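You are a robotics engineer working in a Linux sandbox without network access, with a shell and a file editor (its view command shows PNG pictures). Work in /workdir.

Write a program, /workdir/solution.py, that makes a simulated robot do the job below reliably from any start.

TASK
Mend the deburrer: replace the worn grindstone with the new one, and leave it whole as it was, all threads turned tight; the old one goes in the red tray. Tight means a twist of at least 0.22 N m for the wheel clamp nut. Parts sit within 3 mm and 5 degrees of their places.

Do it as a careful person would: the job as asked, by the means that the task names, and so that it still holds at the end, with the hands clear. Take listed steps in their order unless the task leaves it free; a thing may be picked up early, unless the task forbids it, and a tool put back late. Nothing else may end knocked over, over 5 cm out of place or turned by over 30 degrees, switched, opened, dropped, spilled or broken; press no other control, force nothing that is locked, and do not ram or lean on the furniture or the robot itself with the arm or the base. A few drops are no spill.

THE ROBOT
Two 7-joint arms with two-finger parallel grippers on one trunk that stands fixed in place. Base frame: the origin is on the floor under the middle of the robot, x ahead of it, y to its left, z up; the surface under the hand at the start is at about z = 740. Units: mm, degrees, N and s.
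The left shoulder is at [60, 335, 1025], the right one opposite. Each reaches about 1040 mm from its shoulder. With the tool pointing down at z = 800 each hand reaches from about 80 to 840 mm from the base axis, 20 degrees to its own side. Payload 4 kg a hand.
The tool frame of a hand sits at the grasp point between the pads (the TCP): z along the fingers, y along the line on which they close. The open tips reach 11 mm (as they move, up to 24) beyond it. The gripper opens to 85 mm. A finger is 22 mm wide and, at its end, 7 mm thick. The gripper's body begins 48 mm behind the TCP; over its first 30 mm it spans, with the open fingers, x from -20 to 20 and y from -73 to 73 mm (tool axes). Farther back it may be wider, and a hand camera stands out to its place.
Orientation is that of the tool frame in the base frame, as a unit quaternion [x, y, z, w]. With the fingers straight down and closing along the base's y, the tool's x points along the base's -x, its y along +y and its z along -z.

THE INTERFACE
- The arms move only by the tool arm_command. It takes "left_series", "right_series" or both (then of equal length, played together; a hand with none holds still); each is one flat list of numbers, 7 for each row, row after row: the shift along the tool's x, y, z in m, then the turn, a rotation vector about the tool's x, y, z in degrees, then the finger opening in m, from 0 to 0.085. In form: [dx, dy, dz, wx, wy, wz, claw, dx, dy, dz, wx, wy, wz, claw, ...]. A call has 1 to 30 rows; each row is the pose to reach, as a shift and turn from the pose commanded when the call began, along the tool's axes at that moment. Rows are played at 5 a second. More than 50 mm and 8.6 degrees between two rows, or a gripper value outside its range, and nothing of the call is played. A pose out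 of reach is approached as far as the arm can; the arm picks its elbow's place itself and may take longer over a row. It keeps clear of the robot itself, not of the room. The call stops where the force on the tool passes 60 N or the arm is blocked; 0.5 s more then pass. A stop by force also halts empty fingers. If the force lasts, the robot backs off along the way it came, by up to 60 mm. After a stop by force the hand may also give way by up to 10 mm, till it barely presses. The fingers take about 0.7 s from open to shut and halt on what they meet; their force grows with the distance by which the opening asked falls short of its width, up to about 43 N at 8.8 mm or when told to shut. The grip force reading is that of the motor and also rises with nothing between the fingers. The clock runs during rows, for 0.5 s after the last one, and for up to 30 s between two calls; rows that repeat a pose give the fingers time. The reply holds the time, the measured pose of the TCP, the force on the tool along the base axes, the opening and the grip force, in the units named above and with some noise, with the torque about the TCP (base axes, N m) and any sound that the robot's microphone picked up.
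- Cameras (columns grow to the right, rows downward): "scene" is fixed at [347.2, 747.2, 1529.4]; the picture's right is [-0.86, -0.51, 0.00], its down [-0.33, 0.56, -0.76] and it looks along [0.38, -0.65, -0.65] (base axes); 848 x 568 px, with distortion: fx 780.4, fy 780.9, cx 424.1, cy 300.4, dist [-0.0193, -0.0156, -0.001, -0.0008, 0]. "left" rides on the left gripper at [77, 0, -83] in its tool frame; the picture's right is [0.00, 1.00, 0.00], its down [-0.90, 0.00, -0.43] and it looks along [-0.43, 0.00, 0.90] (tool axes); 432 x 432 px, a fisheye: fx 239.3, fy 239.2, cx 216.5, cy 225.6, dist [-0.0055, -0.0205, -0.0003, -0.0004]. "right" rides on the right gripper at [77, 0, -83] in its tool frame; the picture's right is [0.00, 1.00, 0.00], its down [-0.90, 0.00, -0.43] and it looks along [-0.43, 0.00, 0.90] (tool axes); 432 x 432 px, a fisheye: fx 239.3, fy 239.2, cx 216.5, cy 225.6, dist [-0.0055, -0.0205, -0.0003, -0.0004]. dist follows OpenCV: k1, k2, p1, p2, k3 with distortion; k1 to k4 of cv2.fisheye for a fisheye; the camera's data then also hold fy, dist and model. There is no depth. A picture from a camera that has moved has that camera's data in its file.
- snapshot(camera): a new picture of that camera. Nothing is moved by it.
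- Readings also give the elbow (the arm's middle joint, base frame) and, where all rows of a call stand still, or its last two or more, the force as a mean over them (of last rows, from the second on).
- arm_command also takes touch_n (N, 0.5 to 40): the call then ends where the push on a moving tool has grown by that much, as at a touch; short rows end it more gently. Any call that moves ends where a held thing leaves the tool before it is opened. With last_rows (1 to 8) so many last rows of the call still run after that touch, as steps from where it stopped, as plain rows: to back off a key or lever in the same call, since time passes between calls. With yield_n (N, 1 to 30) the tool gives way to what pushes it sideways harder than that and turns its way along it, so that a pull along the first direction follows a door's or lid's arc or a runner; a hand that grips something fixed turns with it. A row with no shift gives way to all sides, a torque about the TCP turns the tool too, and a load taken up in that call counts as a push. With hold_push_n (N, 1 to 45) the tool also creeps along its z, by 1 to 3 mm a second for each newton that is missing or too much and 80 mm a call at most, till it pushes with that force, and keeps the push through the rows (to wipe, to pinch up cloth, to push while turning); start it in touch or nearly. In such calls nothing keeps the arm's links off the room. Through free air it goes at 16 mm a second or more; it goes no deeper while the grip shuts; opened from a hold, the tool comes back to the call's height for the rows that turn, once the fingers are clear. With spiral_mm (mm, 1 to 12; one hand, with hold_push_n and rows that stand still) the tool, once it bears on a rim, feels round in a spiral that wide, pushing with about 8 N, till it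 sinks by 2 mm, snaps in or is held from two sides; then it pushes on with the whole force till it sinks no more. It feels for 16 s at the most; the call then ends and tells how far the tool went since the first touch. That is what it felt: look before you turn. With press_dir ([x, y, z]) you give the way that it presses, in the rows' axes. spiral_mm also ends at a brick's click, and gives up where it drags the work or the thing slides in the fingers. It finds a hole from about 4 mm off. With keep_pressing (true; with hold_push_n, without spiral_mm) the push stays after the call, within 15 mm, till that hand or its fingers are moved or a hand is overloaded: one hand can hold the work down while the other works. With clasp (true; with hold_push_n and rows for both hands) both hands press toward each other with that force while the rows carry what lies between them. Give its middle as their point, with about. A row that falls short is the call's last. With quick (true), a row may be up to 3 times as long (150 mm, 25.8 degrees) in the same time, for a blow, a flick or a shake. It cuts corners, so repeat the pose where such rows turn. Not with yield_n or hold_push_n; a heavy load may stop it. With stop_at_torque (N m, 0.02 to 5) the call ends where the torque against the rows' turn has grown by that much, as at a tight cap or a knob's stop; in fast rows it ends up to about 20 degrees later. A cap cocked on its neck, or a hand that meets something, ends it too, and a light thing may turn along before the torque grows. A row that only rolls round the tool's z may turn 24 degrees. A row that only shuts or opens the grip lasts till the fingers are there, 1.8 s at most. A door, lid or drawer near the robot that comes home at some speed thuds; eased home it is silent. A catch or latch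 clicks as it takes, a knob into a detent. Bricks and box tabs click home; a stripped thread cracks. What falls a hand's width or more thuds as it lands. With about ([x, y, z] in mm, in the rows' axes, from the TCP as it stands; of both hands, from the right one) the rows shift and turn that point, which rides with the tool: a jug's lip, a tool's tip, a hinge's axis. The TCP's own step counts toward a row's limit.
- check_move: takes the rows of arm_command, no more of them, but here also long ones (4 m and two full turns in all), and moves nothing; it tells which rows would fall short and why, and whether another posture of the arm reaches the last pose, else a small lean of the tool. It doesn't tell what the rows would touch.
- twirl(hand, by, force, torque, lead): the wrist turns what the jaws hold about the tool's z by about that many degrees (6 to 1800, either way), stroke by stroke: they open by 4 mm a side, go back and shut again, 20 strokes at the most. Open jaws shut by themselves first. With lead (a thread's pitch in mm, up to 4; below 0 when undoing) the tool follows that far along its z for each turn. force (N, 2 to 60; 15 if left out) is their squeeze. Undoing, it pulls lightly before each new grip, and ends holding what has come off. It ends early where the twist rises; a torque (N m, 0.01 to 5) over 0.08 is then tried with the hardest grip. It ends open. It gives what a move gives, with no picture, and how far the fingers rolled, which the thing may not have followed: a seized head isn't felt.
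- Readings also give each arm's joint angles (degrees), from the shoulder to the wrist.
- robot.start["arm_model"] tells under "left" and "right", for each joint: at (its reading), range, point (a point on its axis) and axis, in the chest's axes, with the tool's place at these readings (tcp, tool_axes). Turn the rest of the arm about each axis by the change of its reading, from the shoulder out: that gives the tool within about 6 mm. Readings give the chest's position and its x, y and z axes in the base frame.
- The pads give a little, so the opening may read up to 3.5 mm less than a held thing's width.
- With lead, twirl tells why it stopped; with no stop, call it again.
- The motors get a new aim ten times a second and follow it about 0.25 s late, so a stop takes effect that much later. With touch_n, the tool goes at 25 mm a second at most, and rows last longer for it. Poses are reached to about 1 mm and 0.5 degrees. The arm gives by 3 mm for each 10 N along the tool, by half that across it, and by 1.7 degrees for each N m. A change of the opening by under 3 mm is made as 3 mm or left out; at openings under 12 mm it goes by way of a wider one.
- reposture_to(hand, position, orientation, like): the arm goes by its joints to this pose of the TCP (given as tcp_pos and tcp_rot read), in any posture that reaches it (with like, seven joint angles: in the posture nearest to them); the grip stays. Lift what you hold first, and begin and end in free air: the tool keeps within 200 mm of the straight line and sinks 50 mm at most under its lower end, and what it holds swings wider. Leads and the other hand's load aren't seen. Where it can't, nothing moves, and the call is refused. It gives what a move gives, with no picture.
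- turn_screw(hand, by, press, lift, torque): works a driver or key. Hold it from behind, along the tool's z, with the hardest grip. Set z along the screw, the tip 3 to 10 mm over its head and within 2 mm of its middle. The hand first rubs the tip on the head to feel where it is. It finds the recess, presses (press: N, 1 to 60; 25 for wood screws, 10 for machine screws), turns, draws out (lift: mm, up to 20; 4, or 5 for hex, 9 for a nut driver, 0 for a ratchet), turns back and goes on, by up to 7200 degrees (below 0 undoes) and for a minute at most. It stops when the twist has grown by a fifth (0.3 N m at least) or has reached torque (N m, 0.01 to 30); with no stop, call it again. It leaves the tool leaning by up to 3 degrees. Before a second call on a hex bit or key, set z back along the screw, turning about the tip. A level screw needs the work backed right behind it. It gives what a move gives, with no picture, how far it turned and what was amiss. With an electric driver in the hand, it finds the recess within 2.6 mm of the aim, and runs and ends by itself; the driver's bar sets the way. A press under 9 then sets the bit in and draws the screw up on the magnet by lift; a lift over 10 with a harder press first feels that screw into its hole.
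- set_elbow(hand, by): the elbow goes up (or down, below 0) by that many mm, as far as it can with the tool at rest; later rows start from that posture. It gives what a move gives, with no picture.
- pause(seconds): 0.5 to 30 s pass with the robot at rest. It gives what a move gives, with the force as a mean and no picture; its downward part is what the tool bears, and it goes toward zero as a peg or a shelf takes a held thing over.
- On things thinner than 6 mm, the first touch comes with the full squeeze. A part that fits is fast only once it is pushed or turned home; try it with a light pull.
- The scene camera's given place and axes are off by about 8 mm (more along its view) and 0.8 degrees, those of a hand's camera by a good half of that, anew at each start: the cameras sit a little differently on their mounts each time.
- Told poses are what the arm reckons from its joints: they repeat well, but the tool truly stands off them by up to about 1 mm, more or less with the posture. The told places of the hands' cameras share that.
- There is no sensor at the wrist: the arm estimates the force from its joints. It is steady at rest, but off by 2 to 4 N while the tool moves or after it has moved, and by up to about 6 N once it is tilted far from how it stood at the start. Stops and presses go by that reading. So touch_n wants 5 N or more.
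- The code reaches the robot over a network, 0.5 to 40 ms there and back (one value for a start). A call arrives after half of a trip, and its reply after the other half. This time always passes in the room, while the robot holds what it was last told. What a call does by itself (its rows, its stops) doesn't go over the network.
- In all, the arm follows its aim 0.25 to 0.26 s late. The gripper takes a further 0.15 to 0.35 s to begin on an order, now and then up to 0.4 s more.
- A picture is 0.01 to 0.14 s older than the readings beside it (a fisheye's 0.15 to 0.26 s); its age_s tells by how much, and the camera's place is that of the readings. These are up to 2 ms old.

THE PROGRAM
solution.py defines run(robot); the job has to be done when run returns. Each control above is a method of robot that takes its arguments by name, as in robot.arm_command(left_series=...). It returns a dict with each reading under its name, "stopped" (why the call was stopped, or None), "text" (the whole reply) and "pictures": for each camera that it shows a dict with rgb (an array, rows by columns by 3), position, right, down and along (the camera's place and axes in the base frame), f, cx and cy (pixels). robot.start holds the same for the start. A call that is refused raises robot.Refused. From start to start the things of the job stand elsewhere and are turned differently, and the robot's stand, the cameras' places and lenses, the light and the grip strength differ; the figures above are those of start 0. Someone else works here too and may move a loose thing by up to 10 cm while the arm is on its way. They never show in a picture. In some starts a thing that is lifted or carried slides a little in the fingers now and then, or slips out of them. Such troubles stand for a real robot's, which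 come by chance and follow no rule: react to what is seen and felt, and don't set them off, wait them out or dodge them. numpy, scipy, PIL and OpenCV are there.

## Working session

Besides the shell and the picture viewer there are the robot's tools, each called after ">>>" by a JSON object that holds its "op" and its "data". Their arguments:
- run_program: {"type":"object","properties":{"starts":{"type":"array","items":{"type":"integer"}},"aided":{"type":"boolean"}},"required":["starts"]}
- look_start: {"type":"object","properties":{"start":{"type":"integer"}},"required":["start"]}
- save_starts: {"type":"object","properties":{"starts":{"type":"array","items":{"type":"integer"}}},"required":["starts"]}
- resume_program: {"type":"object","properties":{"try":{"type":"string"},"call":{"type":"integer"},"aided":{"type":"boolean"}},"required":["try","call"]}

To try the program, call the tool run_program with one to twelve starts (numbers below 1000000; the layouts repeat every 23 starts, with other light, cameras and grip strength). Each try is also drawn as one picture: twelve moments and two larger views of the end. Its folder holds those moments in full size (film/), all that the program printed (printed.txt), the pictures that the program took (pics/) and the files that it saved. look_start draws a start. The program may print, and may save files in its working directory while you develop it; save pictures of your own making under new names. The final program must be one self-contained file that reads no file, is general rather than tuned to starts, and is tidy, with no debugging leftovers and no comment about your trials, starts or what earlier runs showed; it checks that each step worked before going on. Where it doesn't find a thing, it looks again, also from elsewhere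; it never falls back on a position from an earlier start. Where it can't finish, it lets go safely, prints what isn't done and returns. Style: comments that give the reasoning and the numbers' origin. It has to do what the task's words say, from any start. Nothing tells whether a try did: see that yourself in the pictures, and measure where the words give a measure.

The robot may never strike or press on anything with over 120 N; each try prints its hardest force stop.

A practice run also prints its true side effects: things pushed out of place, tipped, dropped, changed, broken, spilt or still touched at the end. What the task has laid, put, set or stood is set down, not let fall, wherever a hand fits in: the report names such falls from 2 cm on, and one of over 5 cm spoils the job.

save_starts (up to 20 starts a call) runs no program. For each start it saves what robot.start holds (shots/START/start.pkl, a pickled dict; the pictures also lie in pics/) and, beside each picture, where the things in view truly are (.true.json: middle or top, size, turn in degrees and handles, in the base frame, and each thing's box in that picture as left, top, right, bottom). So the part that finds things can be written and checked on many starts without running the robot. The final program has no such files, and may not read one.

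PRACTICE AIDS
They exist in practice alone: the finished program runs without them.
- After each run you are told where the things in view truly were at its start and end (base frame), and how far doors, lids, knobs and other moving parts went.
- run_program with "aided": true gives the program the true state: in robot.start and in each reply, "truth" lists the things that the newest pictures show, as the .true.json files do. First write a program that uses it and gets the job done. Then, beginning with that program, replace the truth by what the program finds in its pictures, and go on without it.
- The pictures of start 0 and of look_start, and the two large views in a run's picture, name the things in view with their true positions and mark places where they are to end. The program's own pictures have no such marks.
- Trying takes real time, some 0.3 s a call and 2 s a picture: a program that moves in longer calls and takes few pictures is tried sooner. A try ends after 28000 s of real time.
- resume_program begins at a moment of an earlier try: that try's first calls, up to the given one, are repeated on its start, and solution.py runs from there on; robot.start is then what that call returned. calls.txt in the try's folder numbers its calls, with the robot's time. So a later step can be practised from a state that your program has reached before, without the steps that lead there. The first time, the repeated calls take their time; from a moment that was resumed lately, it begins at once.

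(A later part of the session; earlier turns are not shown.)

```bash
cd /workdir && cat p1_vision.py
```

```text
from itertools import product

import cv2
import numpy as np
from scipy.spatial.transform import Rotation

# ---------------------------------------------------------------- poses
# A pose is (x, y, z, tilt about x, tilt about y, yaw) in mm and degrees. A part's frame
# has its origin in the middle of its foot. A hand's frame is its tool frame turned over,
# so that z points up the wrist and a hand with its fingers down has no tilt.

FLIP = np.diag([-1.0, 1.0, -1.0, 1.0])
inv = np.linalg.inv


def pose_at(xy, z, yaw=0.0):
    return np.array([xy[0], xy[1], z, 0.0, 0.0, yaw])


def raised(pose, by):
    return pose + [0, 0, by, 0, 0, 0]


def matrix(pose):
    result = np.eye(4)
    tilt = cv2.Rodrigues(np.radians([pose[3], pose[4], 0.0]))[0]
    result[:3, :3] = tilt @ cv2.Rodrigues(np.radians([0.0, 0.0, pose[5]]))[0]
    result[:3, 3] = pose[:3]
    return result


def pose_of(frame, near_yaw=0.0):
    x, y, z = frame[:3, 2]
    tilt = np.degrees(np.arctan2(np.hypot(x, y), z)) * heading(np.degrees(np.arctan2(x, -y)))
    level = matrix([0, 0, 0, *tilt, 0]).T @ frame
    yaw = np.degrees(np.arctan2(level[1, 0], level[0, 0]))
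    return np.r_[frame[:3, 3], tilt, near_yaw + wrap(yaw - near_yaw)]


def apply(frame, points):
    return points @ frame[:3, :3].T + frame[:3, 3]


def heading(degrees):
    return np.stack([np.cos(np.radians(degrees)), np.sin(np.radians(degrees))], -1)


def wrap(degrees):
    return (degrees + 180) % 360 - 180


def apart(a, b):
    return np.hypot(a[0] - b[0], a[1] - b[1])


def tilt_of(pose):
    return np.hypot(pose[3], pose[4])


# ---------------------------------------------------------------- the parts' shapes
# Sizes in mm, measured on the parts in calibrated pictures. An edge is a row of points,
# each with its outward normal and with how the colour (R, G, B) inside differs from outside.

ANY, DARK = (0, 0, 0), (-0.58, -0.58, -0.58)
ORANGE, RED, STEEL = (0.71, 0, -0.71), (0.3, -0.67, -0.67), (-0.58, -0.58, 0.3)


def circle(radius, z, inside, count, y=0.0):
    out = heading(np.arange(count) * 360 / count + 7)
    return np.c_[radius * out + [0, y], np.full(count, z), out, np.zeros(count), np.tile(inside, (count, 1))]


def line(begin, end, z, inside, count):
    """A straight edge, with the inside on its left."""
    way = np.subtract(end, begin) / apart(begin, end)
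    return np.c_[np.linspace(begin, end, count), np.tile([z, way[1], -way[0], 0, *inside], (count, 1))]


class Part:
    def __init__(self, name, edges, drums, paint=None, merit=0.0, turns=(), width=0.0, grip=0.0):
        self.name = name
        self.edges = np.vstack(edges)
        self.drums = drums      # its body as upright cylinders: (y, radius, bottom, top)
        self.paint = paint      # points on it, and a test of their colour
        self.merit = merit      # the least match that counts as seeing it
        self.turns = turns      # yaws to try when looking for it; none if it is round
        self.width = width      # where the fingers take it
        self.grip = grip        # height of the TCP over its foot when they do
        self.pose = None

    def hides(self, points, eye):
        """Which points lie behind this part's body, seen from the eye."""
        local = inv(matrix(self.pose))
        points, eye = apply(local, points), apply(local, eye)
        ray = eye - points
        hidden = np.zeros(len(points), bool)
        for y, radius, bottom, top in self.drums:
            ends = np.clip((np.array([[bottom + 0.3], [top - 0.3]]) - points[:, 2]) / (ray[:, 2] + 1e-9), 0, 1)
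            first, last = np.sort(ends, 0)
            start = points[:, :2] - [0, y]
            nearest = np.clip(-(start * ray[:, :2]).sum(1) / (ray[:, :2] ** 2).sum(1), first, last)
            hidden |= (last > first) & (np.hypot(*(start + nearest[:, None] * ray[:, :2]).T) < radius - 0.4)
        return hidden


# Colour tests on the log ratios R/G and G/B, which don't change with brightness.
def pink(rg, gb):
    return (rg - gb > 0.15) & (gb < 0.2)


def grey(rg, gb):
    return (rg - gb < 0.18) & (rg < 0.25)


def orange(rg, gb):
    return (rg > 0.2) & (gb > 0.25) & (rg + gb > 0.55)


def red(rg, gb):
    return (rg > 0.3) & (rg - gb > 0.25)


def make_stone(name, label, colour):
    rings = [circle(28, 19.5, ANY, 28), circle(18, 20.3, label, 20), circle(5.2, 20.3, DARK, 14), circle(28, 1, ANY, 20)]
    return Part(name, rings, [(0, 28, 1, 19.5)], (circle(23, 20, ANY, 24), colour), 0.27, width=56, grip=26)


def make_nut():
    rings = [circle(14.3, 20, ANY, 24), circle(5.1, 20, DARK, 20), circle(18, 2, ANY, 12)]
    drums = [(0, 14.6, 0, 20), (0, 18, 0, 2)]
    return Part("nut", rings, drums, (circle(10, 20, ANY, 24), grey), 0.45, width=30, grip=29)


def make_hood(eyes=(-53.6, 53.6)):
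    """Its eyes lie on its y axis and are caught from about 5 degrees off. Without them it is round."""
    rings = [circle(38.8, 64.8, ORANGE, 48), circle(11.9, 85.7, DARK, 16)]
    drums = [(0, 39, 0, 64.8), (0, 12, 64.8, 85.7)]
    for y in eyes:
        rings += [circle(10.1, 14.4, ORANGE, 16, y), circle(4.0, 14.4, DARK, 8, y)]
        drums += [(y, 10, 0, 14.4)]
    turns = sorted(np.arange(-90, 90, 7.5), key=abs) if eyes else ()
    return Part("hood", rings, drums, (circle(30, 64.8, ANY, 24), orange), 0.22, turns, width=24, grip=92)


def make_tray():
    corners = np.array([(-60, -75), (60, -75), (60, 75), (-60, 75), (-60, -75)])
    rim = [line(0.9 * a + 0.1 * b, 0.1 * a + 0.9 * b, 29, RED, 12) for a, b in zip(corners, corners[1:])]
    return Part("tray", rim, [], (circle(45, 4, ANY, 24), red), 0.35, [0])


def make_machine():
    """Its frame lies on the top plate under the spindle, with x away from the tool rest."""
    plate = [line((-70, -84.8), (75, -84.8), 0, STEEL, 20), line((79.9, -80), (79.9, 80), 0, STEEL, 20),
             line((75, 84.8), (-70, 84.8), 0, STEEL, 20), line((-74.9, 80), (-74.9, 40), 0, STEEL, 8),
             line((-74.9, -40), (-74.9, -80), 0, STEEL, 8)]
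    rest = [line((-52, -26), (-52, 26), 18, DARK, 10)]
    return Part("machine", plate + rest, [(0, 5, 0, 50), (0, 17, 0, 14)])


# ---------------------------------------------------------------- seeing

def finger_reach(opening):
    """How far the fingertips stand beyond the TCP: they swing out as they close."""
    return np.interp(opening, [0, 28, 55, 70, 85], [24, 23.5, 20, 16.5, 11])


class View:
    """One picture of a hand's fisheye camera, with the pose that the hand had."""

    def __init__(self, picture, hand_pose, opening, mount):
        self.lens = picture
        self.hand, self.opening = matrix(hand_pose), opening
        self.mount = mount
        self.image = cv2.GaussianBlur(picture["rgb"].astype(np.float32), (0, 0), 0.7)

    @property
    def eye(self):
        return (self.hand @ self.mount)[:3, 3]

    def project(self, points):
        x, y, z = apply(inv(self.hand @ self.mount), points).T
        across = np.hypot(x, y) + 1e-9
        angle = np.minimum(np.arctan2(across, z), 1.3)
        scale = angle * np.polyval([*self.lens["dist"][::-1], 1], angle ** 2) / across
        return np.c_[self.lens["cx"] + self.lens["f"] * scale * x, self.lens["cy"] + self.lens["fy"] * scale * y]

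    def shows(self, points):
        """Which points are inside the picture's circle and not behind the gripper."""
        off_centre = np.abs(self.project(points) - len(self.image) / 2) / len(self.image)
        shown = (off_centre.max(1) < 0.49) & (np.hypot(*off_centre.T) < 0.55)
        eye = self.mount[:3, 3]
        ray = apply(inv(self.hand), points) - eye
        for face in (-12, 0, 12):
            share = (face - eye[0]) / np.maximum(ray[:, 0], 1e-3)
            _, y, z = (eye + share[:, None] * ray).T
            up, out = z + finger_reach(self.opening), np.abs(y) - self.opening / 2
            finger = (up > -2) & (out > -1) & (out < 11 + np.maximum(0.25 * up, 2.0 * (up - 28)))
            shown &= ~((share < 1) & (finger | (z > 36)))
        return shown

    def sample(self, pixels, how=cv2.INTER_LINEAR):
        return cv2.remap(self.image, pixels.astype(np.float32), None, how)

    def flatten(self, centre, z, cells, step):
        """The level plane at height z as a map: its points, their log colours, and which are shown.

        In log colours an edge is as strong in shade as in light."""
        offsets = np.arange(-cells, cells + 1) * step
        grid = np.stack(np.meshgrid(centre[0] + offsets, centre[1] + offsets, [z], indexing="ij"), -1)[:, :, 0]
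        points, shape = grid.reshape(-1, 3), grid.shape[:2]
        colours = np.log(self.sample(self.project(points).reshape(*shape, 2)) + 8)
        return grid, colours, self.shows(points).reshape(shape)

    def find_edges(self, part, reach, others):
        """For each edge point that should be in sight, the strongest edge within reach pixels across it."""
        frame = matrix(part.pose)
        points = apply(frame, part.edges[:, :3])
        sighted = self.shows(points)
        for body in (part, *others):
            sighted &= ~body.hides(points, self.eye)
        index = np.flatnonzero(sighted)
        if not len(index):
            return index, np.zeros((0, 2)), np.zeros((0, 2)), 0
        points, out = points[index], part.edges[index, 3:6] @ frame[:3, :3].T
        pixels = self.project(points)
        along = self.project(points + 0.2 * np.cross(frame[:3, 2], out)) - pixels
        normal = along[:, ::-1] * [1, -1] / (np.hypot(*along.T)[:, None] + 1e-9)
        normal *= np.sign(((self.project(points + 0.2 * out) - pixels) * normal).sum(1))[:, None]
        steps = np.arange(-reach - 1, reach + 1.01, 0.5)
        profile = self.sample(pixels[:, None] + steps[:, None] * normal[:, None], cv2.INTER_CUBIC)
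        drop = (profile[:, :-2] - profile[:, 2:]) / (profile.mean(1, keepdims=True) + 8)
        inside = part.edges[index, None, 6:]
        strength = np.where(inside.any(2), (drop * inside).sum(2), np.linalg.norm(drop, axis=2))
        before, here, after = strength[:, :-2], strength[:, 1:-1], strength[:, 2:]
        peaks = (here >= before) & (here > after) & (here > 0.025)
        best = np.argmax(peaks * here / (1 + (steps[2:-2] / reach) ** 2), 1)
        before, here, after, found = (a[np.arange(len(best)), best] for a in (before, here, after, peaks))
        offset = steps[2:-2][best] + 0.25 * (before - after) / np.minimum(before - 2 * here + after, -1e-6)
        return index[found], (pixels + offset[:, None] * normal)[found], normal[found], len(index)


def seek(view, part, pose, span, step=1.5):
    """Slides the part's edges over a square round the pose; returns the poses tried and their scores.

    A score of 1 means a clear edge of the right way and colour at each point in sight."""
    frame = matrix(pose)
    edges = part.edges[part.edges[:, 2] > 15]   # those of the top, which show from any side
    inner = int(span / step)
    margin = int(np.hypot(*edges[:, :2].T).max() / step) + 2
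    size = 2 * inner + 1
    total, count = np.zeros((2, size, size), np.float32)
    for z in np.unique(edges[:, 2]):
        _, colours, shown = view.flatten(pose, pose[2] + z, inner + margin, step)
        slope_x, slope_y = np.gradient(cv2.GaussianBlur(colours, (0, 0), 0.8), axis=(0, 1))
        norm = shown / ((slope_x ** 2 + slope_y ** 2).sum(2) + 0.03 ** 2)
        for edge in edges[edges[:, 2] == z]:
            i, j = margin + np.round(frame[:2, :2] @ edge[:2] / step).astype(int)
            window = np.s_[i:i + size, j:j + size]
            nx, ny = (frame[:2, :2] @ edge[3:5]).astype(np.float32)
            across = -nx * slope_x[window] - ny * slope_y[window]
            along = ny * slope_x[window] - nx * slope_y[window]
            power = (across ** 2).sum(2)
            if edge[6:].any():
                power *= np.sign(across @ edge[6:].astype(np.float32))
            total += (power - (along ** 2).sum(2)) * norm[window]
            count += shown[window]
    offsets = np.arange(-inner, inner + 1) * step
    poses = np.tile(pose, (size, size, 1))
    poses[..., :2] += np.stack(np.meshgrid(offsets, offsets, indexing="ij"), -1)
    return poses, total / np.maximum(count, 0.7 * count.max() + 1)


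def fit(views, parts, slack, others=(), reaches=(4, 2.5, 1.5), mount_slack=np.zeros(6)):
    """Moves the parts as one, and if asked the camera's mount, till their edges lie on those in the views.

    The slacks are how far each of the six numbers may be off; 0 keeps one fixed.
    Returns the share of the edge points in sight that found an edge within a pixel."""
    slack = np.r_[slack, mount_slack]
    free = np.eye(12)[slack > 0] * slack
    poses, mount = [part.pose for part in parts], views[0].mount

    def shift(change):
        change = change @ free
        for part, pose in zip(parts, poses):
            part.pose = pose + change[:6]
        for view in views:
            view.mount = mount @ matrix(change[6:])

    def misfit(change):
        shift(change)
        return np.concatenate([((view.project(apply(matrix(part.pose), part.edges[index, :3])) - pixels) * normal).sum(1)
                               for view, part, (index, pixels, normal, _) in matches])

    change = np.zeros(len(free))
    for reach in reaches:
        matches = [(view, part, view.find_edges(part, reach, [p for p in (*parts, *others) if p is not part]))
                   for view in views for part in parts]
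        error = misfit(change)
        slopes = np.array([(misfit(change + nudge) - error) / 1e-3 for nudge in 1e-3 * np.eye(len(free))]).T
        step = np.zeros(len(free))
        # Reweighting lets stray edges (shadows, glints) drop out. An edge is good to about 0.4 pixels.
        for spread in np.geomspace(reach, max(0.4, reach / 4), 6):
            weights = 1 / (1 + ((error + slopes @ step) / spread) ** 2) / 0.4 ** 2
            step = -np.linalg.solve(slopes.T * weights @ slopes + np.eye(len(free)), slopes.T * weights @ error + change)
        change = change + step
        error = misfit(change)
    return (np.abs(error) < 1).sum() / max(sum(match[3] for _, _, match in matches), 30)


def painted(view, part):
    points, test = part.paint
    points = apply(matrix(part.pose), points[:, :3])
    red, green, blue = np.log(view.sample(view.project(points)[None])[0] + 8).T
    return test(red - green, green - blue)[view.shows(points)].sum() >= 0.35 * len(points)


def recognise(view, part, guess, span, others=(), height_slack=0):
    """Looks for the part standing at the guess's height within span of it; True if its pose is now that."""
    poses, scores = seek(view, part, guess, span, step=1.5 if span < 200 else 2.0)
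    for other in others:
        if other.drums and abs(other.pose[2] - guess[2]) < 10:
            scores[np.hypot(*(poses[..., :2] - other.pose[:2]).T).T < other.drums[0][1]] = 0
    kept, best, best_merit = part.pose, None, part.merit
    for _ in range(5):
        peak = np.unravel_index(scores.argmax(), scores.shape)
        score = scores[peak]
        if score < best_merit:
            break
        scores[np.hypot(*(poses[..., :2] - poses[peak][:2]).T).T < 12] = 0
        for turn in part.turns or [0]:
            part.pose = poses[peak] + [0, 0, 0, 0, 0, turn]
            if not painted(view, part):
                break
            merit = score * fit([view], [part], [3, 3, height_slack, 0, 0, 4 * bool(part.turns)], others)
            if merit > best_merit * 1.02:
                best, best_merit = part.pose, merit
    part.pose = kept if best is None else best
    return best is not None


def red_patches(view, z):
    """Rough poses of the tray-sized red patches on the plane at height z, with y along their length."""
    grid, colours, shown = view.flatten(view.eye, z, 220, 2.5)
    mask = red(colours[..., 0] - colours[..., 1], colours[..., 1] - colours[..., 2]) & shown
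    for outline in cv2.findContours(mask.astype(np.uint8), cv2.RETR_EXTERNAL, cv2.CHAIN_APPROX_SIMPLE)[0]:
        centre, sides, yaw = cv2.minAreaRect(grid[outline[:, 0, 1], outline[:, 0, 0], :2].astype(np.float32))
        if min(sides) > 80 and 120 < max(sides) < 220:
            yield centre, wrap(2 * (yaw + 90 * (sides[0] > sides[1]))) / 2


def match_machine(views, machine, hood):
    """Fits the machine under its hood, and the camera's mount with it; returns the share of edges that match."""
    mount_slack = [5, 5, 5, 0.5, 0.5, 0.5]      # the cameras sit off by about that, anew at each start
    top = make_hood(eyes=())
    top.pose = machine.pose
    fit(views, [top], [20, 20, 0, 0, 0, 0], reaches=(16, 12, 8, 5, 3, 2), mount_slack=mount_slack)
    # The round top has told the place; the plate and its tool rest tell which way the machine faces.
    matches = []
    for yaw in range(-180, 180, 10):
        machine.pose = hood.pose = pose_at(top.pose, top.pose[2], yaw)
        matches.append((fit(views[:3], [machine, hood], [0, 0, 0, 0, 0, 5], reaches=(10, 5, 2)), machine.pose[5]))
    machine.pose = hood.pose = pose_at(top.pose, top.pose[2], max(matches)[1])
    return fit(views, [machine, hood], [5, 5, 0, 0, 0, 3], reaches=(5, 3, 2, 1.5), mount_slack=mount_slack)
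```

```bash
cd /workdir && cat p2_hand.py
```

```text
# ---------------------------------------------------------------- moving

WRIST = 309.5   # from the TCP to the wrist's middle, by the arm model
REACH = 726.0   # from the shoulder to the wrist: the two links make 735, and straight they are weak
OPEN = 85.0


class Slipped(Exception):
    """The part is no longer between the fingers."""


class Stuck(Exception):
    """The job can't go on."""


def hull(opening):
    """Points on the fingers, the gripper's body and the camera, in the hand's frame."""
    tip, out = -finger_reach(opening), opening / 2
    fingers = [(x, side * (out + y), z) for x in (-11, 0, 11) for side in (-1, 1)
               for y, z in ((0, tip), (7, tip), (12, tip + 20), (15, tip + 36), (28, tip + 50))]
    body = [(x, y, 48) for x in (-20, 20) for y in np.linspace(-73, 73, 9)]
    camera = [(x, y, z) for x, z in ((-45, 90), (-62, 76), (-76, 62), (-100, 76)) for y in (-20, 0, 20)]
    return np.array(fingers + body + camera, float)


class Hand:
    def __init__(self, robot, side):
        self.robot, self.side = robot, side
        self.sign = 1 if side == "left" else -1
        self.shoulder = np.array(robot.start["chest position"]) + [60, 335 * self.sign, 0]
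        self.asked = OPEN
        self.load = self.hold = None    # the part in the fingers, and its frame in the hand's
        self.take_in(robot.start)
        picture = robot.start["pictures"][side]
        camera = np.eye(4)
        camera[:3] = np.array([picture[key] for key in ("right", "down", "along", "position")]).T
        self.mount = inv(matrix(self.pose)) @ camera

    def bearing(self, point):
        return np.degrees(np.arctan2(point[1] - self.shoulder[1], point[0] - self.shoulder[0]))

    def middle_yaw(self, point):
        """The yaw at which the last joint, good for 175 degrees either way, stands at zero."""
        return self.bearing(point) + 180 * self.sign

    def easy_yaw(self, point):
        """A yaw with the camera on the robot's side, where nothing stands in its way."""
        return self.bearing(point) + 25 * self.sign

    def reaches(self, pose, spare=0):
        wrist = apply(matrix(pose), np.array([0, 0, WRIST]))
        return 270 < np.linalg.norm(wrist - self.shoulder) < REACH - spare and abs(pose[5] - self.middle_yaw(pose)) < 168

    def take_in(self, reply):
        self.reply = reply
        tool = np.eye(4)
        tool[:3, :3] = Rotation.from_quat(reply[self.side + "_tcp_rot"]).as_matrix()
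        tool[:3, 3] = reply[self.side + "_tcp_pos"]
        roll = reply[self.side + "_joint angles"][6]
        self.pose = pose_of(tool @ FLIP, self.middle_yaw(tool[:3, 3]) - self.sign * roll)
        self.opening = reply[self.side + "_width"]
        if self.load:
            self.load.pose = pose_of(matrix(self.pose) @ self.hold, self.load.pose[5])
            if self.opening < self.load.width - 8 or "left the tool" in (reply["stopped"] or ""):
                self.load = None
                raise Slipped

    def play(self, rows, **options):
        self.take_in(self.robot.arm_command(**{self.side + "_series": [float(v) for v in rows]}, **options))
        return self.reply["stopped"]

    def follow(self, corners, step=30.0, rest=1, **options):
        """Goes through the poses in straight lines, step mm a row; returns why it was stopped, or None.

        Each move starts from the measured pose, so it also takes out what the last one missed by."""
        path = [self.pose]
        for corner in corners:
            way = corner - path[-1]
            count = max(1, np.ceil(np.linalg.norm(way[:3]) / step), np.ceil(np.linalg.norm(way[3:]) / 7.5))
            path += list(np.linspace(path[-1], corner, int(count) + 1)[1:])
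        path += [path[-1]] * rest
        for first in range(0, len(path) - 1, 30):
            origin, rows = inv(matrix(path[first]) @ FLIP), []
            for pose in path[first + 1:first + 31]:
                change = origin @ matrix(pose) @ FLIP
                turn = Rotation.from_matrix(change[:3, :3]).as_rotvec(degrees=True)
                rows += [*change[:3, 3] / 1000, *turn, self.asked / 1000]
            if self.play(rows, **options):
                break
        return self.reply["stopped"]

    def move(self, pose, **options):
        return self.follow([pose], **options)

    def rise(self, by, **options):
        return self.move(raised(self.pose, by), **options)

    def settle(self, pose):
        """A move misses by about 0.5 mm, after a strained grip by more; another takes that out."""
        for _ in range(3):
            self.move(pose, step=10, rest=2)
            if apart(pose, self.pose) < 0.6 and np.abs(pose - self.pose)[3:].max() < 0.5:
                return

    def roll(self, by):
        angles = [*np.linspace(0, by, int(abs(by) / 20) + 2)[1:], by, by]
        return self.play([v for angle in angles for v in (0, 0, 0, 0, 0, -angle, self.asked / 1000)])

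    def set_fingers(self, opening):
        self.asked = min(opening, OPEN)
        self.follow([], rest=4)

    def let_go(self, opening):
        self.load = None
        self.set_fingers(opening)

    def look(self):
        # A fisheye picture is up to 0.26 s old, and the arm swings a little after a move.
        self.take_in(self.robot.pause(seconds=0.5))
        picture = self.robot.snapshot(camera=self.side)["pictures"][self.side]
        return View(picture, self.pose, self.opening, self.mount)
```

```bash
cd /workdir && sed -n 1,330p p3_job.py
```

```text
# ---------------------------------------------------------------- the room on the bench

BENCH = 740.0
PLATE = BENCH + 70          # the machine's top plate
STONE_SEAT = PLATE + 14     # the flange under the stone
NUT_SEAT = STONE_SEAT + 20
STUD_TOP = PLATE + 50
PIN_TOP = PLATE + 27
THREAD = 9.0                # the nut rises so far before it is off its thread
STROKE = 270                # degrees that the wrist turns the nut with one grip
CLIMB = 1.5 * STROKE / 360  # at a pitch of 1.5 mm
TRAY_FLOOR = BENCH + 4
CARRY = BENCH + 38          # a part's foot at this height clears the tray and the other small parts

# Bodies as boxes in their own frames: (middle x, middle y, half length, half width, top).
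BOXES = {
    "machine": [(2.5, 0, 78, 85, 0), (0, 0, 14, 104, -63), (-63, 0, 11, 30, 18), (0, 0, 17, 17, 14), (0, 0, 5, 5, 50),
                (0, -53.6, 3, 3, 27), (0, 53.6, 3, 3, 27)],
    "hood": [(0, 0, 39, 39, 65), (0, 0, 12, 12, 87), (0, 0, 10, 64, 15)],
    "nut": [(0, 0, 18, 18, 20)],
    "worn stone": [(0, 0, 28, 28, 20)],
    "new stone": [(0, 0, 28, 28, 20)],
    "tray": [(0, 0, 60, 75, 4), (-56, 0, 4, 75, 30), (56, 0, 4, 75, 30), (0, -71, 60, 4, 30), (0, 71, 60, 4, 30)],
}


def shortfall(points, bodies, beside, above):
    """How far the points have to rise to pass the bench and the bodies with these margins."""
    need = BENCH + above - points[:, 2].min()
    for body in bodies:
        local = apply(inv(matrix(body.pose)), points)
        for x, y, half_x, half_y, top in BOXES[body.name]:
            outside = np.maximum(np.abs(local[:, :2] - [x, y]) - [half_x, half_y], 0)
            over = np.hypot(*outside.T) < beside
            if over.any():
                need = max(need, top + above - local[over, 2].min())
    return need


def underside(part):
    """Points all over a part's foot, closer together than any margin is wide."""
    return np.vstack([circle(r, bottom, ANY, int(r * 0.7) + 1, y)[:, :3]
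                      for y, radius, bottom, _ in part.drums for r in np.arange(radius, 0, -10)])


class BenchMap:
    """Where the bench is bare: the smooth surface round the machine, up to the nearest sharp edge."""
    STEP, CELLS = 4.0, 130

    def __init__(self, views, machine, known):
        bare = False
        for view in views:
            self.grid, colours, shown = view.flatten(machine.pose, BENCH, self.CELLS, self.STEP)
            smooth = cv2.GaussianBlur(colours, (0, 0), 0.8)
            # Shadows on the bench change by under 4 % from cell to cell, outlines and print by far more.
            calm = shown & (np.abs(cv2.Laplacian(smooth, cv2.CV_32F)).max(2) < 0.025)
            calm &= np.hypot(*np.gradient(smooth.mean(2))) < 0.05
            calm = cv2.erode(calm.astype(np.uint8), np.ones((3, 3), np.uint8))
            _, regions = cv2.connectedComponents(calm, connectivity=4)
            distance = np.hypot(*(self.grid[..., :2] - machine.pose[:2]).T).T
            around = regions[(distance > 130) & (distance < 230) & (calm > 0)]
            if len(around):
                bare = bare | (regions == np.bincount(around).argmax())
        # The things of the job are reckoned with by their own shapes, wherever they are by then.
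        for body in known:
            local = apply(inv(matrix(body.pose)), self.grid)
            _, _, half_x, half_y, _ = BOXES[body.name][0]
            bare = bare | ((np.abs(local[..., 0]) < half_x + 40) & (np.abs(local[..., 1]) < half_y + 40))
        # Specks on the bench are no obstacles, and narrow smooth strips off it are no bench.
        bare = cv2.morphologyEx(bare.astype(np.uint8), cv2.MORPH_CLOSE, np.ones((5, 5), np.uint8))
        bare = cv2.morphologyEx(bare, cv2.MORPH_OPEN, np.ones((13, 13), np.uint8))
        self.distance = self.STEP * (cv2.distanceTransform(bare, cv2.DIST_L2, 3)
                                     - cv2.distanceTransform(1 - bare, cv2.DIST_L2, 3))

    def room(self, points):
        """How far the points are from anything unknown; below 0 inside it."""
        cells = np.round((points[:, :2] - self.grid[0, 0, :2]) / self.STEP).astype(int).clip(0, 2 * self.CELLS)
        return self.distance[cells[:, 0], cells[:, 1]]


# ---------------------------------------------------------------- the job

PIVOT = 14.0    # the pads touch a part this far beyond the TCP
HOVER = 45.0    # from so high over its grip, the camera sees a part whole beside the fingers


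def grip_frame(part, spin, lean):
    """The hand's frame in the part's: spun about its axis, and leaning back toward the camera's side."""
    return (matrix(pose_at((0, 0), part.grip - PIVOT, spin)) @ matrix([0, 0, 0, 0, -lean, 0])
            @ matrix(pose_at((0, 0), PIVOT)))


def leaning(xy, z, yaw, lean):
    return pose_of(matrix(pose_at(xy, z, yaw)) @ matrix([0, 0, 0, 0, -lean, 0]), yaw)


class Job:
    def __init__(self, robot):
        self.hands = [Hand(robot, "right"), Hand(robot, "left")]
        self.hand = self.hands[1]   # the one at work; the other waits aside
        self.machine, self.tray = make_machine(), make_tray()
        self.hood, self.nut = make_hood(), make_nut()
        self.worn = make_stone("worn stone", (0.6, 0.75, 0), grey)
        self.new = make_stone("new stone", (0, 0.85, 0.5), pink)
        self.bench = None

    def bodies(self, but=None):
        every = (self.machine, self.tray, self.hood, self.nut, self.worn, self.new)
        return [body for body in every if body.pose is not None and body is not but]

    def on_spindle(self, z):
        return pose_at(self.machine.pose, z, self.machine.pose[5])

    # ------------------------------------------------------------ getting about

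    def travel(self, goal, step=None):
        """Takes the hand to the pose over whatever stands between, a part no higher than it has to go."""
        hand, part = self.hand, self.hand.load
        points, lowest, margin = hull(max(hand.asked, hand.opening)), BENCH + 140, 25
        if part:
            points = np.vstack([points, apply(hand.hold, underside(part))])
            lowest, margin = CARRY + hand.pose[2] - part.pose[2], 14
        length = apart(hand.pose, goal)
        path = np.linspace(hand.pose, goal, int(max(length / 12, abs(goal[5] - hand.pose[5]) / 7, 1)) + 1)
        floors = [max(lowest, pose[2] + shortfall(apply(matrix(pose), points), self.bodies(part), margin + 4, margin))
                  for pose in path]
        if not part:
            floors = np.maximum(floors, path[:, 2])
        along = np.linspace(0, length, len(path))
        path[:, 2] = (np.array(floors) - np.abs(along - along[:, None])).max(1)    # ramps of 45 degrees
        bends = np.r_[True, np.abs(np.diff(path[:, 2], 2)) > 1, True]
        stopped = hand.follow([*path[bends], goal], step=step or (22 if part else 35))
        if stopped:
            raise Stuck(f"the {hand.side} hand was stopped on its way: {stopped}")

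    def withdraw(self):
        """Puts the working hand aside, where the other has the bench to itself.

        A wall lamp hangs beside the right upper arm, so that arm waits stretched out, with its elbow low."""
        hand = self.hand
        if hand.side == "left":
            spot, z = hand.shoulder[:2] + [340, 65], BENCH + 320
        else:
            spot, z = np.array([hand.shoulder[0] + 630, self.machine.pose[1] - 300]), BENCH + 240
        hand.asked = OPEN
        self.travel(pose_at(spot, z, hand.easy_yaw(spot)))

    def use(self, hand):
        if hand is not self.hand:
            self.withdraw()
            self.hand = hand

    def view_from(self, xy, z, yaw=None, lean=0.0):
        """Looks from about there: nearer to the shoulder if the arm is too short."""
        hand = self.hand
        pose = leaning(xy, z, hand.easy_yaw(xy) if yaw is None else yaw, lean)
        inward = heading(hand.bearing(xy))
        for _ in range(60):
            if hand.reaches(pose):
                break
            pose[:2] -= 5 * inward
        hand.asked = OPEN
        self.travel(pose)
        return hand.look()

    # ------------------------------------------------------------ getting to know the bench

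    def overviews(self):
        """Pictures of the whole bench, the middle first, from above the leaflet's 265 mm."""
        hand = self.hand
        for inward, turn in ((28, 25), (48, 25), (15, 25), (15, 205), (48, 205)):
            spot = hand.shoulder[:2] + 600 * heading(-hand.sign * inward)
            yield self.view_from(spot, BENCH + 290, hand.bearing(spot) + hand.sign * turn)

    def find_machine(self):
        """The hood's round top gives the machine's place, even to a camera that sits some millimetres off."""
        top = make_hood(eyes=())
        for view in self.overviews():
            if recognise(view, top, pose_at(view.hand[:2, 3], PLATE), 330, height_slack=8):
                top.pose[2] = PLATE
                if recognise(self.view_from(top.pose, BENCH + 280), top, top.pose, 40, height_slack=8):
                    self.machine.pose = pose_at(top.pose, PLATE)
                    return view
        raise Stuck("the deburrer is nowhere to be seen")

    def calibrate(self):
        """Finds how the hand's camera truly sits, from the machine seen with the hand turned and leaning.

        Turning tells an offset of the camera from one of the machine; heights and leans tell its angles."""
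        hand, machine, hood = self.hand, self.machine, self.hood
        bearing = hand.bearing(machine.pose)
        views = [self.view_from(machine.pose[:2] + shift * heading(bearing + 90), PLATE + z, bearing + hand.sign * turn, lean)
                 for shift, z, turn, lean in ((-45, 165, 25, 0), (0, 130, 110, 0), (0, 130, 195, 0),
                                              (45, 150, 50, 0), (0, 125, 25, 20), (0, 112, 25, 0))]
        share = match_machine(views, machine, hood)
        print(f". calibrated {hand.side} {share:.2f} {self.machine.pose.round(2)} {pose_of(inv(hand.mount) @ views[0].mount).round(2)}")
        if share < 0.55:
            raise Stuck(f"the deburrer doesn't look as it should to the {hand.side} camera")
        hand.mount = views[0].mount
        return views

    def survey(self):
        views = []
        for hand in self.hands:
            self.use(hand)
            overview = self.find_machine() if self.machine.pose is None else next(self.overviews())
            views += [overview] + self.calibrate()
            overview.mount = hand.mount
        self.worn.pose, self.nut.pose = self.on_spindle(STONE_SEAT), self.on_spindle(NUT_SEAT)
        for part in (self.tray, self.new):
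            if not any(self.spot(view, part) for view in views):
                self.search(part)
        self.bench = BenchMap(views, self.machine, (self.machine, self.tray, self.new))
        print(". survey", self.tray.pose.round(1), self.new.pose.round(1))

    # ------------------------------------------------------------ finding parts

    def spot(self, view, part, around=None, span=380):
        """Looks for a loose part in one picture: on the bench, in the tray and on the machine's plate."""
        around = view.hand[:2, 3] + [60, 0] if around is None else around
        if part is self.tray:
            guesses = [(pose_at(xy, BENCH, yaw), 40) for xy, yaw in red_patches(view, BENCH + 29)]
            if part.pose is not None:
                guesses.insert(0, (part.pose, 120))
            return any(recognise(view, part, guess, reach, self.bodies(part)) for guess, reach in guesses)
        yaw = 0 if part.pose is None else part.pose[5]
        seat = {self.hood: PLATE, self.nut: NUT_SEAT + THREAD}.get(part, STONE_SEAT)
        if part.pose is not None and self.height_on_spindle(view, part, [seat]):
            return True
        for xy, level, reach in ((around, BENCH, span), (self.machine.pose, PLATE, 80)):
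            kept = part.pose
            if recognise(view, part, pose_at(xy, level, yaw), reach, self.bodies(part)):
                floor = self.floor_under(part.pose)
                if abs(floor - level) < 10:
                    return floor == level or recognise(view, part, pose_at(part.pose, floor, part.pose[5]), 12)
                part.pose = kept
        return False

    def floor_under(self, point):
        surfaces = [body for body in (self.machine, self.tray) if body.pose is not None]
        for body in surfaces:
            x, y, half_x, half_y, top = BOXES[body.name][0]
            local = apply(inv(matrix(body.pose)), np.r_[point[:2], 0])
            if abs(local[0] - x) < half_x and abs(local[1] - y) < half_y:
                return body.pose[2] + top
        return BENCH

    def search(self, part):
        """Looks for the part where it was last, then all over the bench with either hand."""
        if part.pose is not None:
            last = part.pose[:2]
            for turn in (25, 115, 205):
                view = self.view_from(last, PLATE + 140, self.hand.bearing(last) + self.hand.sign * turn)
                if self.spot(view, part, last, 220):
                    return
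        for hand in sorted(self.hands, key=lambda hand: hand is not self.hand):
            self.use(hand)
            if any(self.spot(view, part) for view in self.overviews()):
                return
        raise Stuck(f"the {part.name} is nowhere to be seen")

    def sight_machine(self, view):
        """The arm's reckoning is off by up to 1 mm with its posture, so the machine is taken from each close picture."""
        kept = self.machine.pose
        share = fit([view], [self.machine], [1.5, 1.5, 0, 0, 0, 0.3], self.bodies(self.machine), (3, 2, 1.5))
        print(f". machine {share:.2f} {(self.machine.pose - kept).round(2)}")
        if share < 0.5 or apart(kept, self.machine.pose) > 3:
            self.machine.pose = kept

    def height_on_spindle(self, view, part, heights):
        """The height at which the part sits on the spindle (the hood: on its pins), or None if it doesn't."""
        self.sight_machine(view)
        kept, matches = part.pose, []
        for z in heights:
            part.pose = self.on_spindle(z)
            matches.append((fit([view], [part], [0.2, 0.2, 2, 0, 0, 0], self.bodies(part), (2.5, 1.5)), part.pose[2]))
        share, z = max(matches)
        print(f". on spindle {part.name} {share:.2f} {z:.1f}")
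        part.pose = self.on_spindle(z)
        if share > 0.5 and painted(view, part):
            return z
        part.pose = kept
        return None

    # ------------------------------------------------------------ taking hold

    def hand_poses(self, hand, part, pose, spins, lean, opening, spare=0):
        """The poses with these spins from which the hand can work on the part there, each with a cost."""
        points = hull(opening)
        for spin in spins:
            frame = matrix(pose) @ grip_frame(part, spin, lean)
            goal = pose_of(frame, hand.middle_yaw(pose))
            if not (hand.reaches(goal, spare) and hand.reaches(raised(goal, 62), spare)):
                continue
            placed = apply(frame, points)
            gaps = [gap for gap in (3, 7, 12, 20) if shortfall(placed, self.bodies(part), gap, 1.5) <= 0]
            if gaps:
                # The leaflet leans back by a third of its height.
                room = (self.bench.room(placed) + (placed[:, 2] - BENCH) / 3).min()
                yield abs(goal[5] - hand.easy_yaw(pose)) / 10 - 1.5 * max(gaps) - min(room, 25), goal

    def plan(self, part, target):
        """The hand, and the pose for it, to take the part so that it can also be put down at the target."""
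        options = []
        for hand in self.hands:
            for lean in (0, 10, 18):
                spins = np.arange(0, 360, 15) - (0 if part is self.hood else part.pose[5])
                takes = list(self.hand_poses(hand, part, part.pose, spins, lean, part.width + 22))
                if part is self.hood:
                    # Held with the eyes beside the fingers, both are in sight and a lean doesn't matter.
                    takes = [(cost + 60 * abs(np.sin(np.radians(goal[5] - part.pose[5]))), goal) for cost, goal in takes]
                puts = list(self.hand_poses(hand, part, target, np.arange(0, 360, 15), lean, part.width + 16, 15))
                if takes and puts:
                    cost, goal = min(takes, key=lambda take: take[0])
                    cost += 3 * lean + 5 * (hand is not self.hand) + apart(hand.shoulder, target) / 20
                    options.append((cost, hand, goal))
        if not options:
            raise Stuck(f"no hand can take the {part.name} where it lies")
        return min(options, key=lambda option: option[0])[1:]

    def see_again(self, view, part, span):
        """Whether the part is still within 5 mm of where it was; its pose is brought up to date."""
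        was = part.pose
        if apart(was, self.machine.pose) < 4:
            return self.height_on_spindle(view, part, [was[2]]) is not None
        if recognise(view, part, was, span, self.bodies(part)):
            print(f". again {part.name} {(part.pose - was).round(1)}")
            return apart(was, part.pose) < 5 and abs(was[5] - part.pose[5]) < 8
```

```bash
cd /workdir && sed -n 330,620p p3_job.py
```

```text
            return apart(was, part.pose) < 5 and abs(was[5] - part.pose[5]) < 8
        return None

    def reach_for(self, part, target):
        """Brings the open fingers round the part. It may be moved meanwhile, so each stage begins with a look."""
        for _ in range(8):
            hand, goal = self.plan(part, target)
            self.use(hand)
            grip = inv(matrix(part.pose)) @ matrix(goal)
            hand.asked = OPEN
            self.travel(raised(goal, HOVER))
            seen = self.see_again(hand.look(), part, 120)
            if seen:
                hand.asked = part.width + 22
                goal = pose_of(matrix(part.pose) @ grip, goal[5])
                hand.move(raised(goal, HOVER - 10), rest=3)
                if hand.move(goal, step=5, touch_n=15):
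                    seen = False
                else:
                    seen = self.see_again(hand.look(), part, 20)
                if seen:
                    goal = pose_of(matrix(part.pose) @ grip, goal[5])
                    if apart(goal, hand.pose) > 0.8:
                        hand.move(goal)
                    return
                hand.rise(HOVER)
            elif seen is None:
                self.search(part)
        raise Stuck(f"the hand doesn't get round the {part.name}")

    def close_on(self, part):
        hand = self.hand
        hand.set_fingers(0)
        # The pads give, so the opening may read up to 3.5 mm less than the part is wide.
        if not -4.5 < hand.opening - part.width < 2.5:
            hand.set_fingers(part.width + 22)
            raise Slipped
        hand.load, hand.hold = part, inv(matrix(hand.pose)) @ matrix(part.pose)

    def see_in_hand(self, view):
        """Measures how the part sits in the fingers: it may have slid down, tipped or rolled between the pads."""
        hand, part = self.hand, self.hand.load
        held = View(view.lens, np.zeros(6), view.opening, view.mount)      # in the hand's frame
        spins = (0, -5, 5, -10, 10) if part.turns else (0,)
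        part.pose = pose_of(hand.hold)
        # One picture tells depth poorly, so a slide has to match clearly better than no change.
        best_share = fit([held], [part], [1, 1, 0, 0, 0, 2 * bool(part.turns)]) + 0.16
        best = part.pose
        print(f". in hand {part.name} {best_share - 0.16:.2f} {(best - pose_of(hand.hold)).round(1)}")
        for drop, tip, spin in product((0, 4, 8), (0, -8, 8), spins):
            slide = matrix([0, 0, -PIVOT - drop, 0, tip, 0]) @ matrix(pose_at((0, 0), PIVOT))
            part.pose = pose_of(slide @ hand.hold @ matrix(pose_at((0, 0), 0, spin)))
            share = fit([held], [part], [6, 1, 3, 0.5, 5, 3 * bool(part.turns)], reaches=(8, 5, 3, 2, 1.5))
            if share > best_share:
                best_share, best = share + 0.01, part.pose
                print(f". slid {part.name} {share:.2f} {(best - pose_of(hand.hold)).round(1)}")
        hand.hold = matrix(best)
        part.pose = pose_of(view.hand @ hand.hold)

    def take(self, part, target):
        self.reach_for(part, target)
        if part is self.nut and apart(part.pose, self.machine.pose) < 4:
            self.unscrew()
        else:
            self.close_on(part)
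            self.see_in_hand(self.hand.look())
        # Straight up, until the foot is off the spindle or the pins.
        on_machine = apart(part.pose, self.machine.pose) < 4
        clear = STUD_TOP + 14 if on_machine else max(part.pose[2] + 20, CARRY)
        if self.hand.rise(clear - part.pose[2], step=5, touch_n=25):
            self.hand.let_go(part.width + 22)
            raise Slipped
        self.see_in_hand(self.hand.look())

    def turn_nut(self, way):
        """Takes a new grip on the nut and turns it by one stroke: up for way 1, down for -1."""
        hand, nut = self.hand, self.nut
        begin = hand.middle_yaw(nut.pose) - 20 * hand.sign - way * STROKE / 2
        hand.roll(begin - hand.pose[5])
        hand.settle(pose_at(self.machine.pose, nut.pose[2] + nut.grip, begin))
        self.close_on(nut)
        hand.rise(way * CLIMB)
        hand.roll(way * STROKE)

    def unscrew(self):
        """A light pull ends each stroke, and lifts the nut once its thread has ended."""
        hand, nut = self.hand, self.nut
        pull = 4.0      # the arm gives 3 mm for 10 N, so this pulls with about 13 N
        for _ in range(16):
            foot = nut.pose[2]
            self.turn_nut(1)
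            hand.rise(pull, step=2, rest=2)
            print(f". stroke {nut.pose[2] - foot:.1f} {hand.reply[hand.side + '_force']}")
            if nut.pose[2] - foot > CLIMB + 0.6 * pull:
                return
            hand.let_go(nut.width + 14)
            nut.pose = self.on_spindle(min(foot + CLIMB, NUT_SEAT + THREAD))
        raise Stuck("the nut doesn't come off")

    # ------------------------------------------------------------ putting down

    def carry(self, target, height):
        """Carries the part upright to that height over the target."""
        hand, part = self.hand, self.hand.load
        grip = pose_of(inv(hand.hold))
        if part is self.hood and target[2] == PLATE:
            spins = [grip[5]]
        else:
            spins = np.arange(0, 360, 15)
        lean = -(heading(grip[5] + 90) @ grip[3:5])
        options = [(cost + abs(goal[5] - hand.pose[5]) / 10, goal)
                   for cost, goal in self.hand_poses(hand, part, target, spins, lean, part.width + 16)]
        if not options:
            return False
        goal = min(options, key=lambda option: option[0])[1]
        turned = pose_at(target, target[2] + height, goal[5] - grip[5])
        self.travel(pose_of(matrix(turned) @ inv(hand.hold), goal[5]))
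        return True

    def lower(self, z):
        """Lowers the part until it bears; returns how far over z its foot then is."""
        hand, part = self.hand, self.hand.load
        # The force reading wanders by 2 to 4 N, so a touch is 8 N; that is 2.5 mm of the arm's give.
        hand.rise(z - 4 - part.pose[2], step=4, rest=0, touch_n=8)
        return part.pose[2] - z

    def release(self, z):
        hand, part = self.hand, self.hand.load
        part.pose[2:5] = z, 0, 0
        hand.let_go(part.width + 16)
        hand.asked = part.width + 22
        hand.rise(HOVER + 3, step=12)
        hand.asked = OPEN

    def set_down(self, target):
        """Sets the part down on the bench or in the tray; True if it is then seen to stand there."""
        hand, part = self.hand, self.hand.load
        if not self.carry(target, CARRY - target[2]):
            return False
        self.see_in_hand(hand.look())
        for _ in range(3):
            gap = self.lower(target[2])
            print(f". down {part.name} {gap:.1f}")
            if abs(gap) < 2.5:
                break
        self.release(target[2])
        return self.see_again(hand.look(), part, 30)

    def free_spot(self, part):
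        """The nearest bare spot in front of the machine with room for the part and for the hand round it."""
        spots = self.bench.grid[::4, ::4].reshape(-1, 3)
        room = self.bench.room(spots)
        for body in self.bodies(part):
            size = {"machine": 95, "tray": 80, "hood": 55}.get(body.name, 30)
            room = np.minimum(room, np.hypot(*(spots[:, :2] - body.pose[:2]).T) - size)
        reach = np.hypot(*(spots[:, :2] - self.hand.shoulder[:2]).T)
        cost = (np.hypot(*(spots[:, :2] - self.machine.pose[:2]).T) + 0.3 * reach + 4 * np.maximum(110 - room, 0)
                + 3 * np.maximum(self.machine.pose[1] - 90 - spots[:, 1], 0)
                + 5 * np.maximum(330 - reach, 0) + 5 * np.maximum(reach - 640, 0))
        return pose_at(spots[cost.argmin()], BENCH, part.pose[5])

    def mount(self, target, entry):
        """Lowers the part over the spindle or the pins, whose tops are at the entry height; True if it went home."""
        hand, part = self.hand, self.hand.load
        if not self.carry(target, STUD_TOP + 14 - target[2]):
            return False
        for attempt in range(4):
            # The bores catch from 1.5 mm off, the hood's eyes from 1 degree. A move misses by about 0.5 mm.
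            for _ in range(6):
                view = hand.look()
                self.see_in_hand(view)
                self.sight_machine(view)
                over = self.on_spindle(entry + 6)
                over[5] = part.pose[5] + (wrap(over[5] - part.pose[5]) if part is self.hood else 0)
                miss = part.pose - over
                print(". miss", miss.round(2))
                if np.hypot(*miss[:2]) < 0.6 and abs(miss[2]) < 2 and tilt_of(miss) < 1 and abs(miss[5]) < 0.5:
                    break
                goal = pose_of(matrix(over) @ inv(hand.hold), hand.pose[5])
                hand.follow([np.r_[goal[:2], max(goal[2], hand.pose[2]), goal[3:]], goal], step=6, touch_n=10)
            gap = self.lower(target[2])
            print(f". mount {part.name} {gap:.1f}")
            if gap > 2:
                hand.follow([], rest=3, hold_push_n=10, spiral_mm=4)
                gap = part.pose[2] - target[2]
                if gap > 2:
                    gap = self.lower(target[2])
                print(f". spiral {part.name} {gap:.1f}")
            if gap < 3.5:
                part.pose[:2] = self.machine.pose[:2]
                self.release(target[2])
                z = self.height_on_spindle(hand.look(), part, target[2] + np.array([0, 3]))
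                return z is not None and abs(z - target[2]) < 2
            hand.rise(entry + 8 - part.pose[2], step=5)
        return False

    # ------------------------------------------------------------ the steps

    def bring(self, part, target, put):
        """Takes the part and puts it at the target. A part that slips away is looked for and taken again."""
        for _ in range(8):
            try:
                self.take(part, target())
                if put(target()):
                    return
                if self.hand.load:
                    self.set_down(self.free_spot(part))
                    continue
            except Slipped:
                print(f"The {part.name} slipped; looking for it.")
            self.search(part)
        raise Stuck(f"the {part.name} doesn't get to its place")

    def lay_aside(self, part):
        self.bring(part, lambda: self.free_spot(part), self.set_down)

    def put_in_tray(self, target):
        hand = self.hand
        self.carry(target, 70)
        was = self.tray.pose
        self.spot(hand.look(), self.tray)
        print(". tray", (self.tray.pose - was).round(1))
        return self.set_down(pose_at(self.tray.pose, TRAY_FLOOR))

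    def tighten(self):
        """Runs the nut down till the fingers slip on it, which even a weak grip does only at about 0.4 N m."""
        hand, nut = self.hand, self.nut
        hand.asked = nut.width + 14
        for _ in range(16):
            seated = nut.pose[2] < NUT_SEAT + 0.6
            self.turn_nut(-1)
            hand.let_go(nut.width + 14)
            foot = self.height_on_spindle(hand.look(), nut, np.arange(NUT_SEAT, NUT_SEAT + THREAD + 1, 1.5))
            if foot is None:
                nut.pose = self.on_spindle(max(nut.pose[2], NUT_SEAT))
            elif seated and foot < NUT_SEAT + 1.2 and self.holds_twist():
                hand.rise(HOVER)
                return
        raise Stuck("the nut doesn't get tight")

    def holds_twist(self):
        """Whether the nut stands 0.3 N m: the 0.22 asked for, and some for the wrist's rough reading."""
        hand = self.hand
        hand.roll(hand.middle_yaw(self.nut.pose) - hand.pose[5])
        for _ in range(3):
            hand.settle(pose_at(self.machine.pose, NUT_SEAT + self.nut.grip, hand.pose[5]))
            hand.take_in(hand.robot.twirl(hand=hand.side, by=45, force=25, torque=0.3))
            if "rose to the torque" in hand.reply["text"]:
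                return True
        return False

    def steps(self):
        yield "look the bench over", self.survey
        yield "take the hood off", lambda: self.lay_aside(self.hood)
        yield "take the nut off", lambda: self.lay_aside(self.nut)
        yield "put the worn stone in the tray", lambda: self.bring(
            self.worn, lambda: pose_at(self.tray.pose, TRAY_FLOOR), self.put_in_tray)
        yield "fit the new stone", lambda: self.bring(
            self.new, lambda: self.on_spindle(STONE_SEAT), lambda target: self.mount(target, STUD_TOP))
        yield "put the nut on", lambda: self.bring(
            self.nut, lambda: self.on_spindle(NUT_SEAT + THREAD), lambda target: self.mount(target, STUD_TOP))
        yield "tighten the nut", self.tighten
        yield "put the hood back", lambda: self.bring(
            self.hood, lambda: self.on_spindle(PLATE), lambda target: self.mount(target, PIN_TOP))
        yield "take the hands clear", self.withdraw


def run(robot):
    job = Job(robot)
    steps = list(job.steps())
    for number, (name, step) in enumerate(steps):
        try:
            step()
            print(". done", name)
        except (Stuck, robot.Refused) as trouble:
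            print(f"Stopped: {trouble}. Not done: {', '.join(name for name, _ in steps[number:])}.")
            return
    print("The deburrer has its new stone and is whole again; the worn stone lies in the tray.")
```

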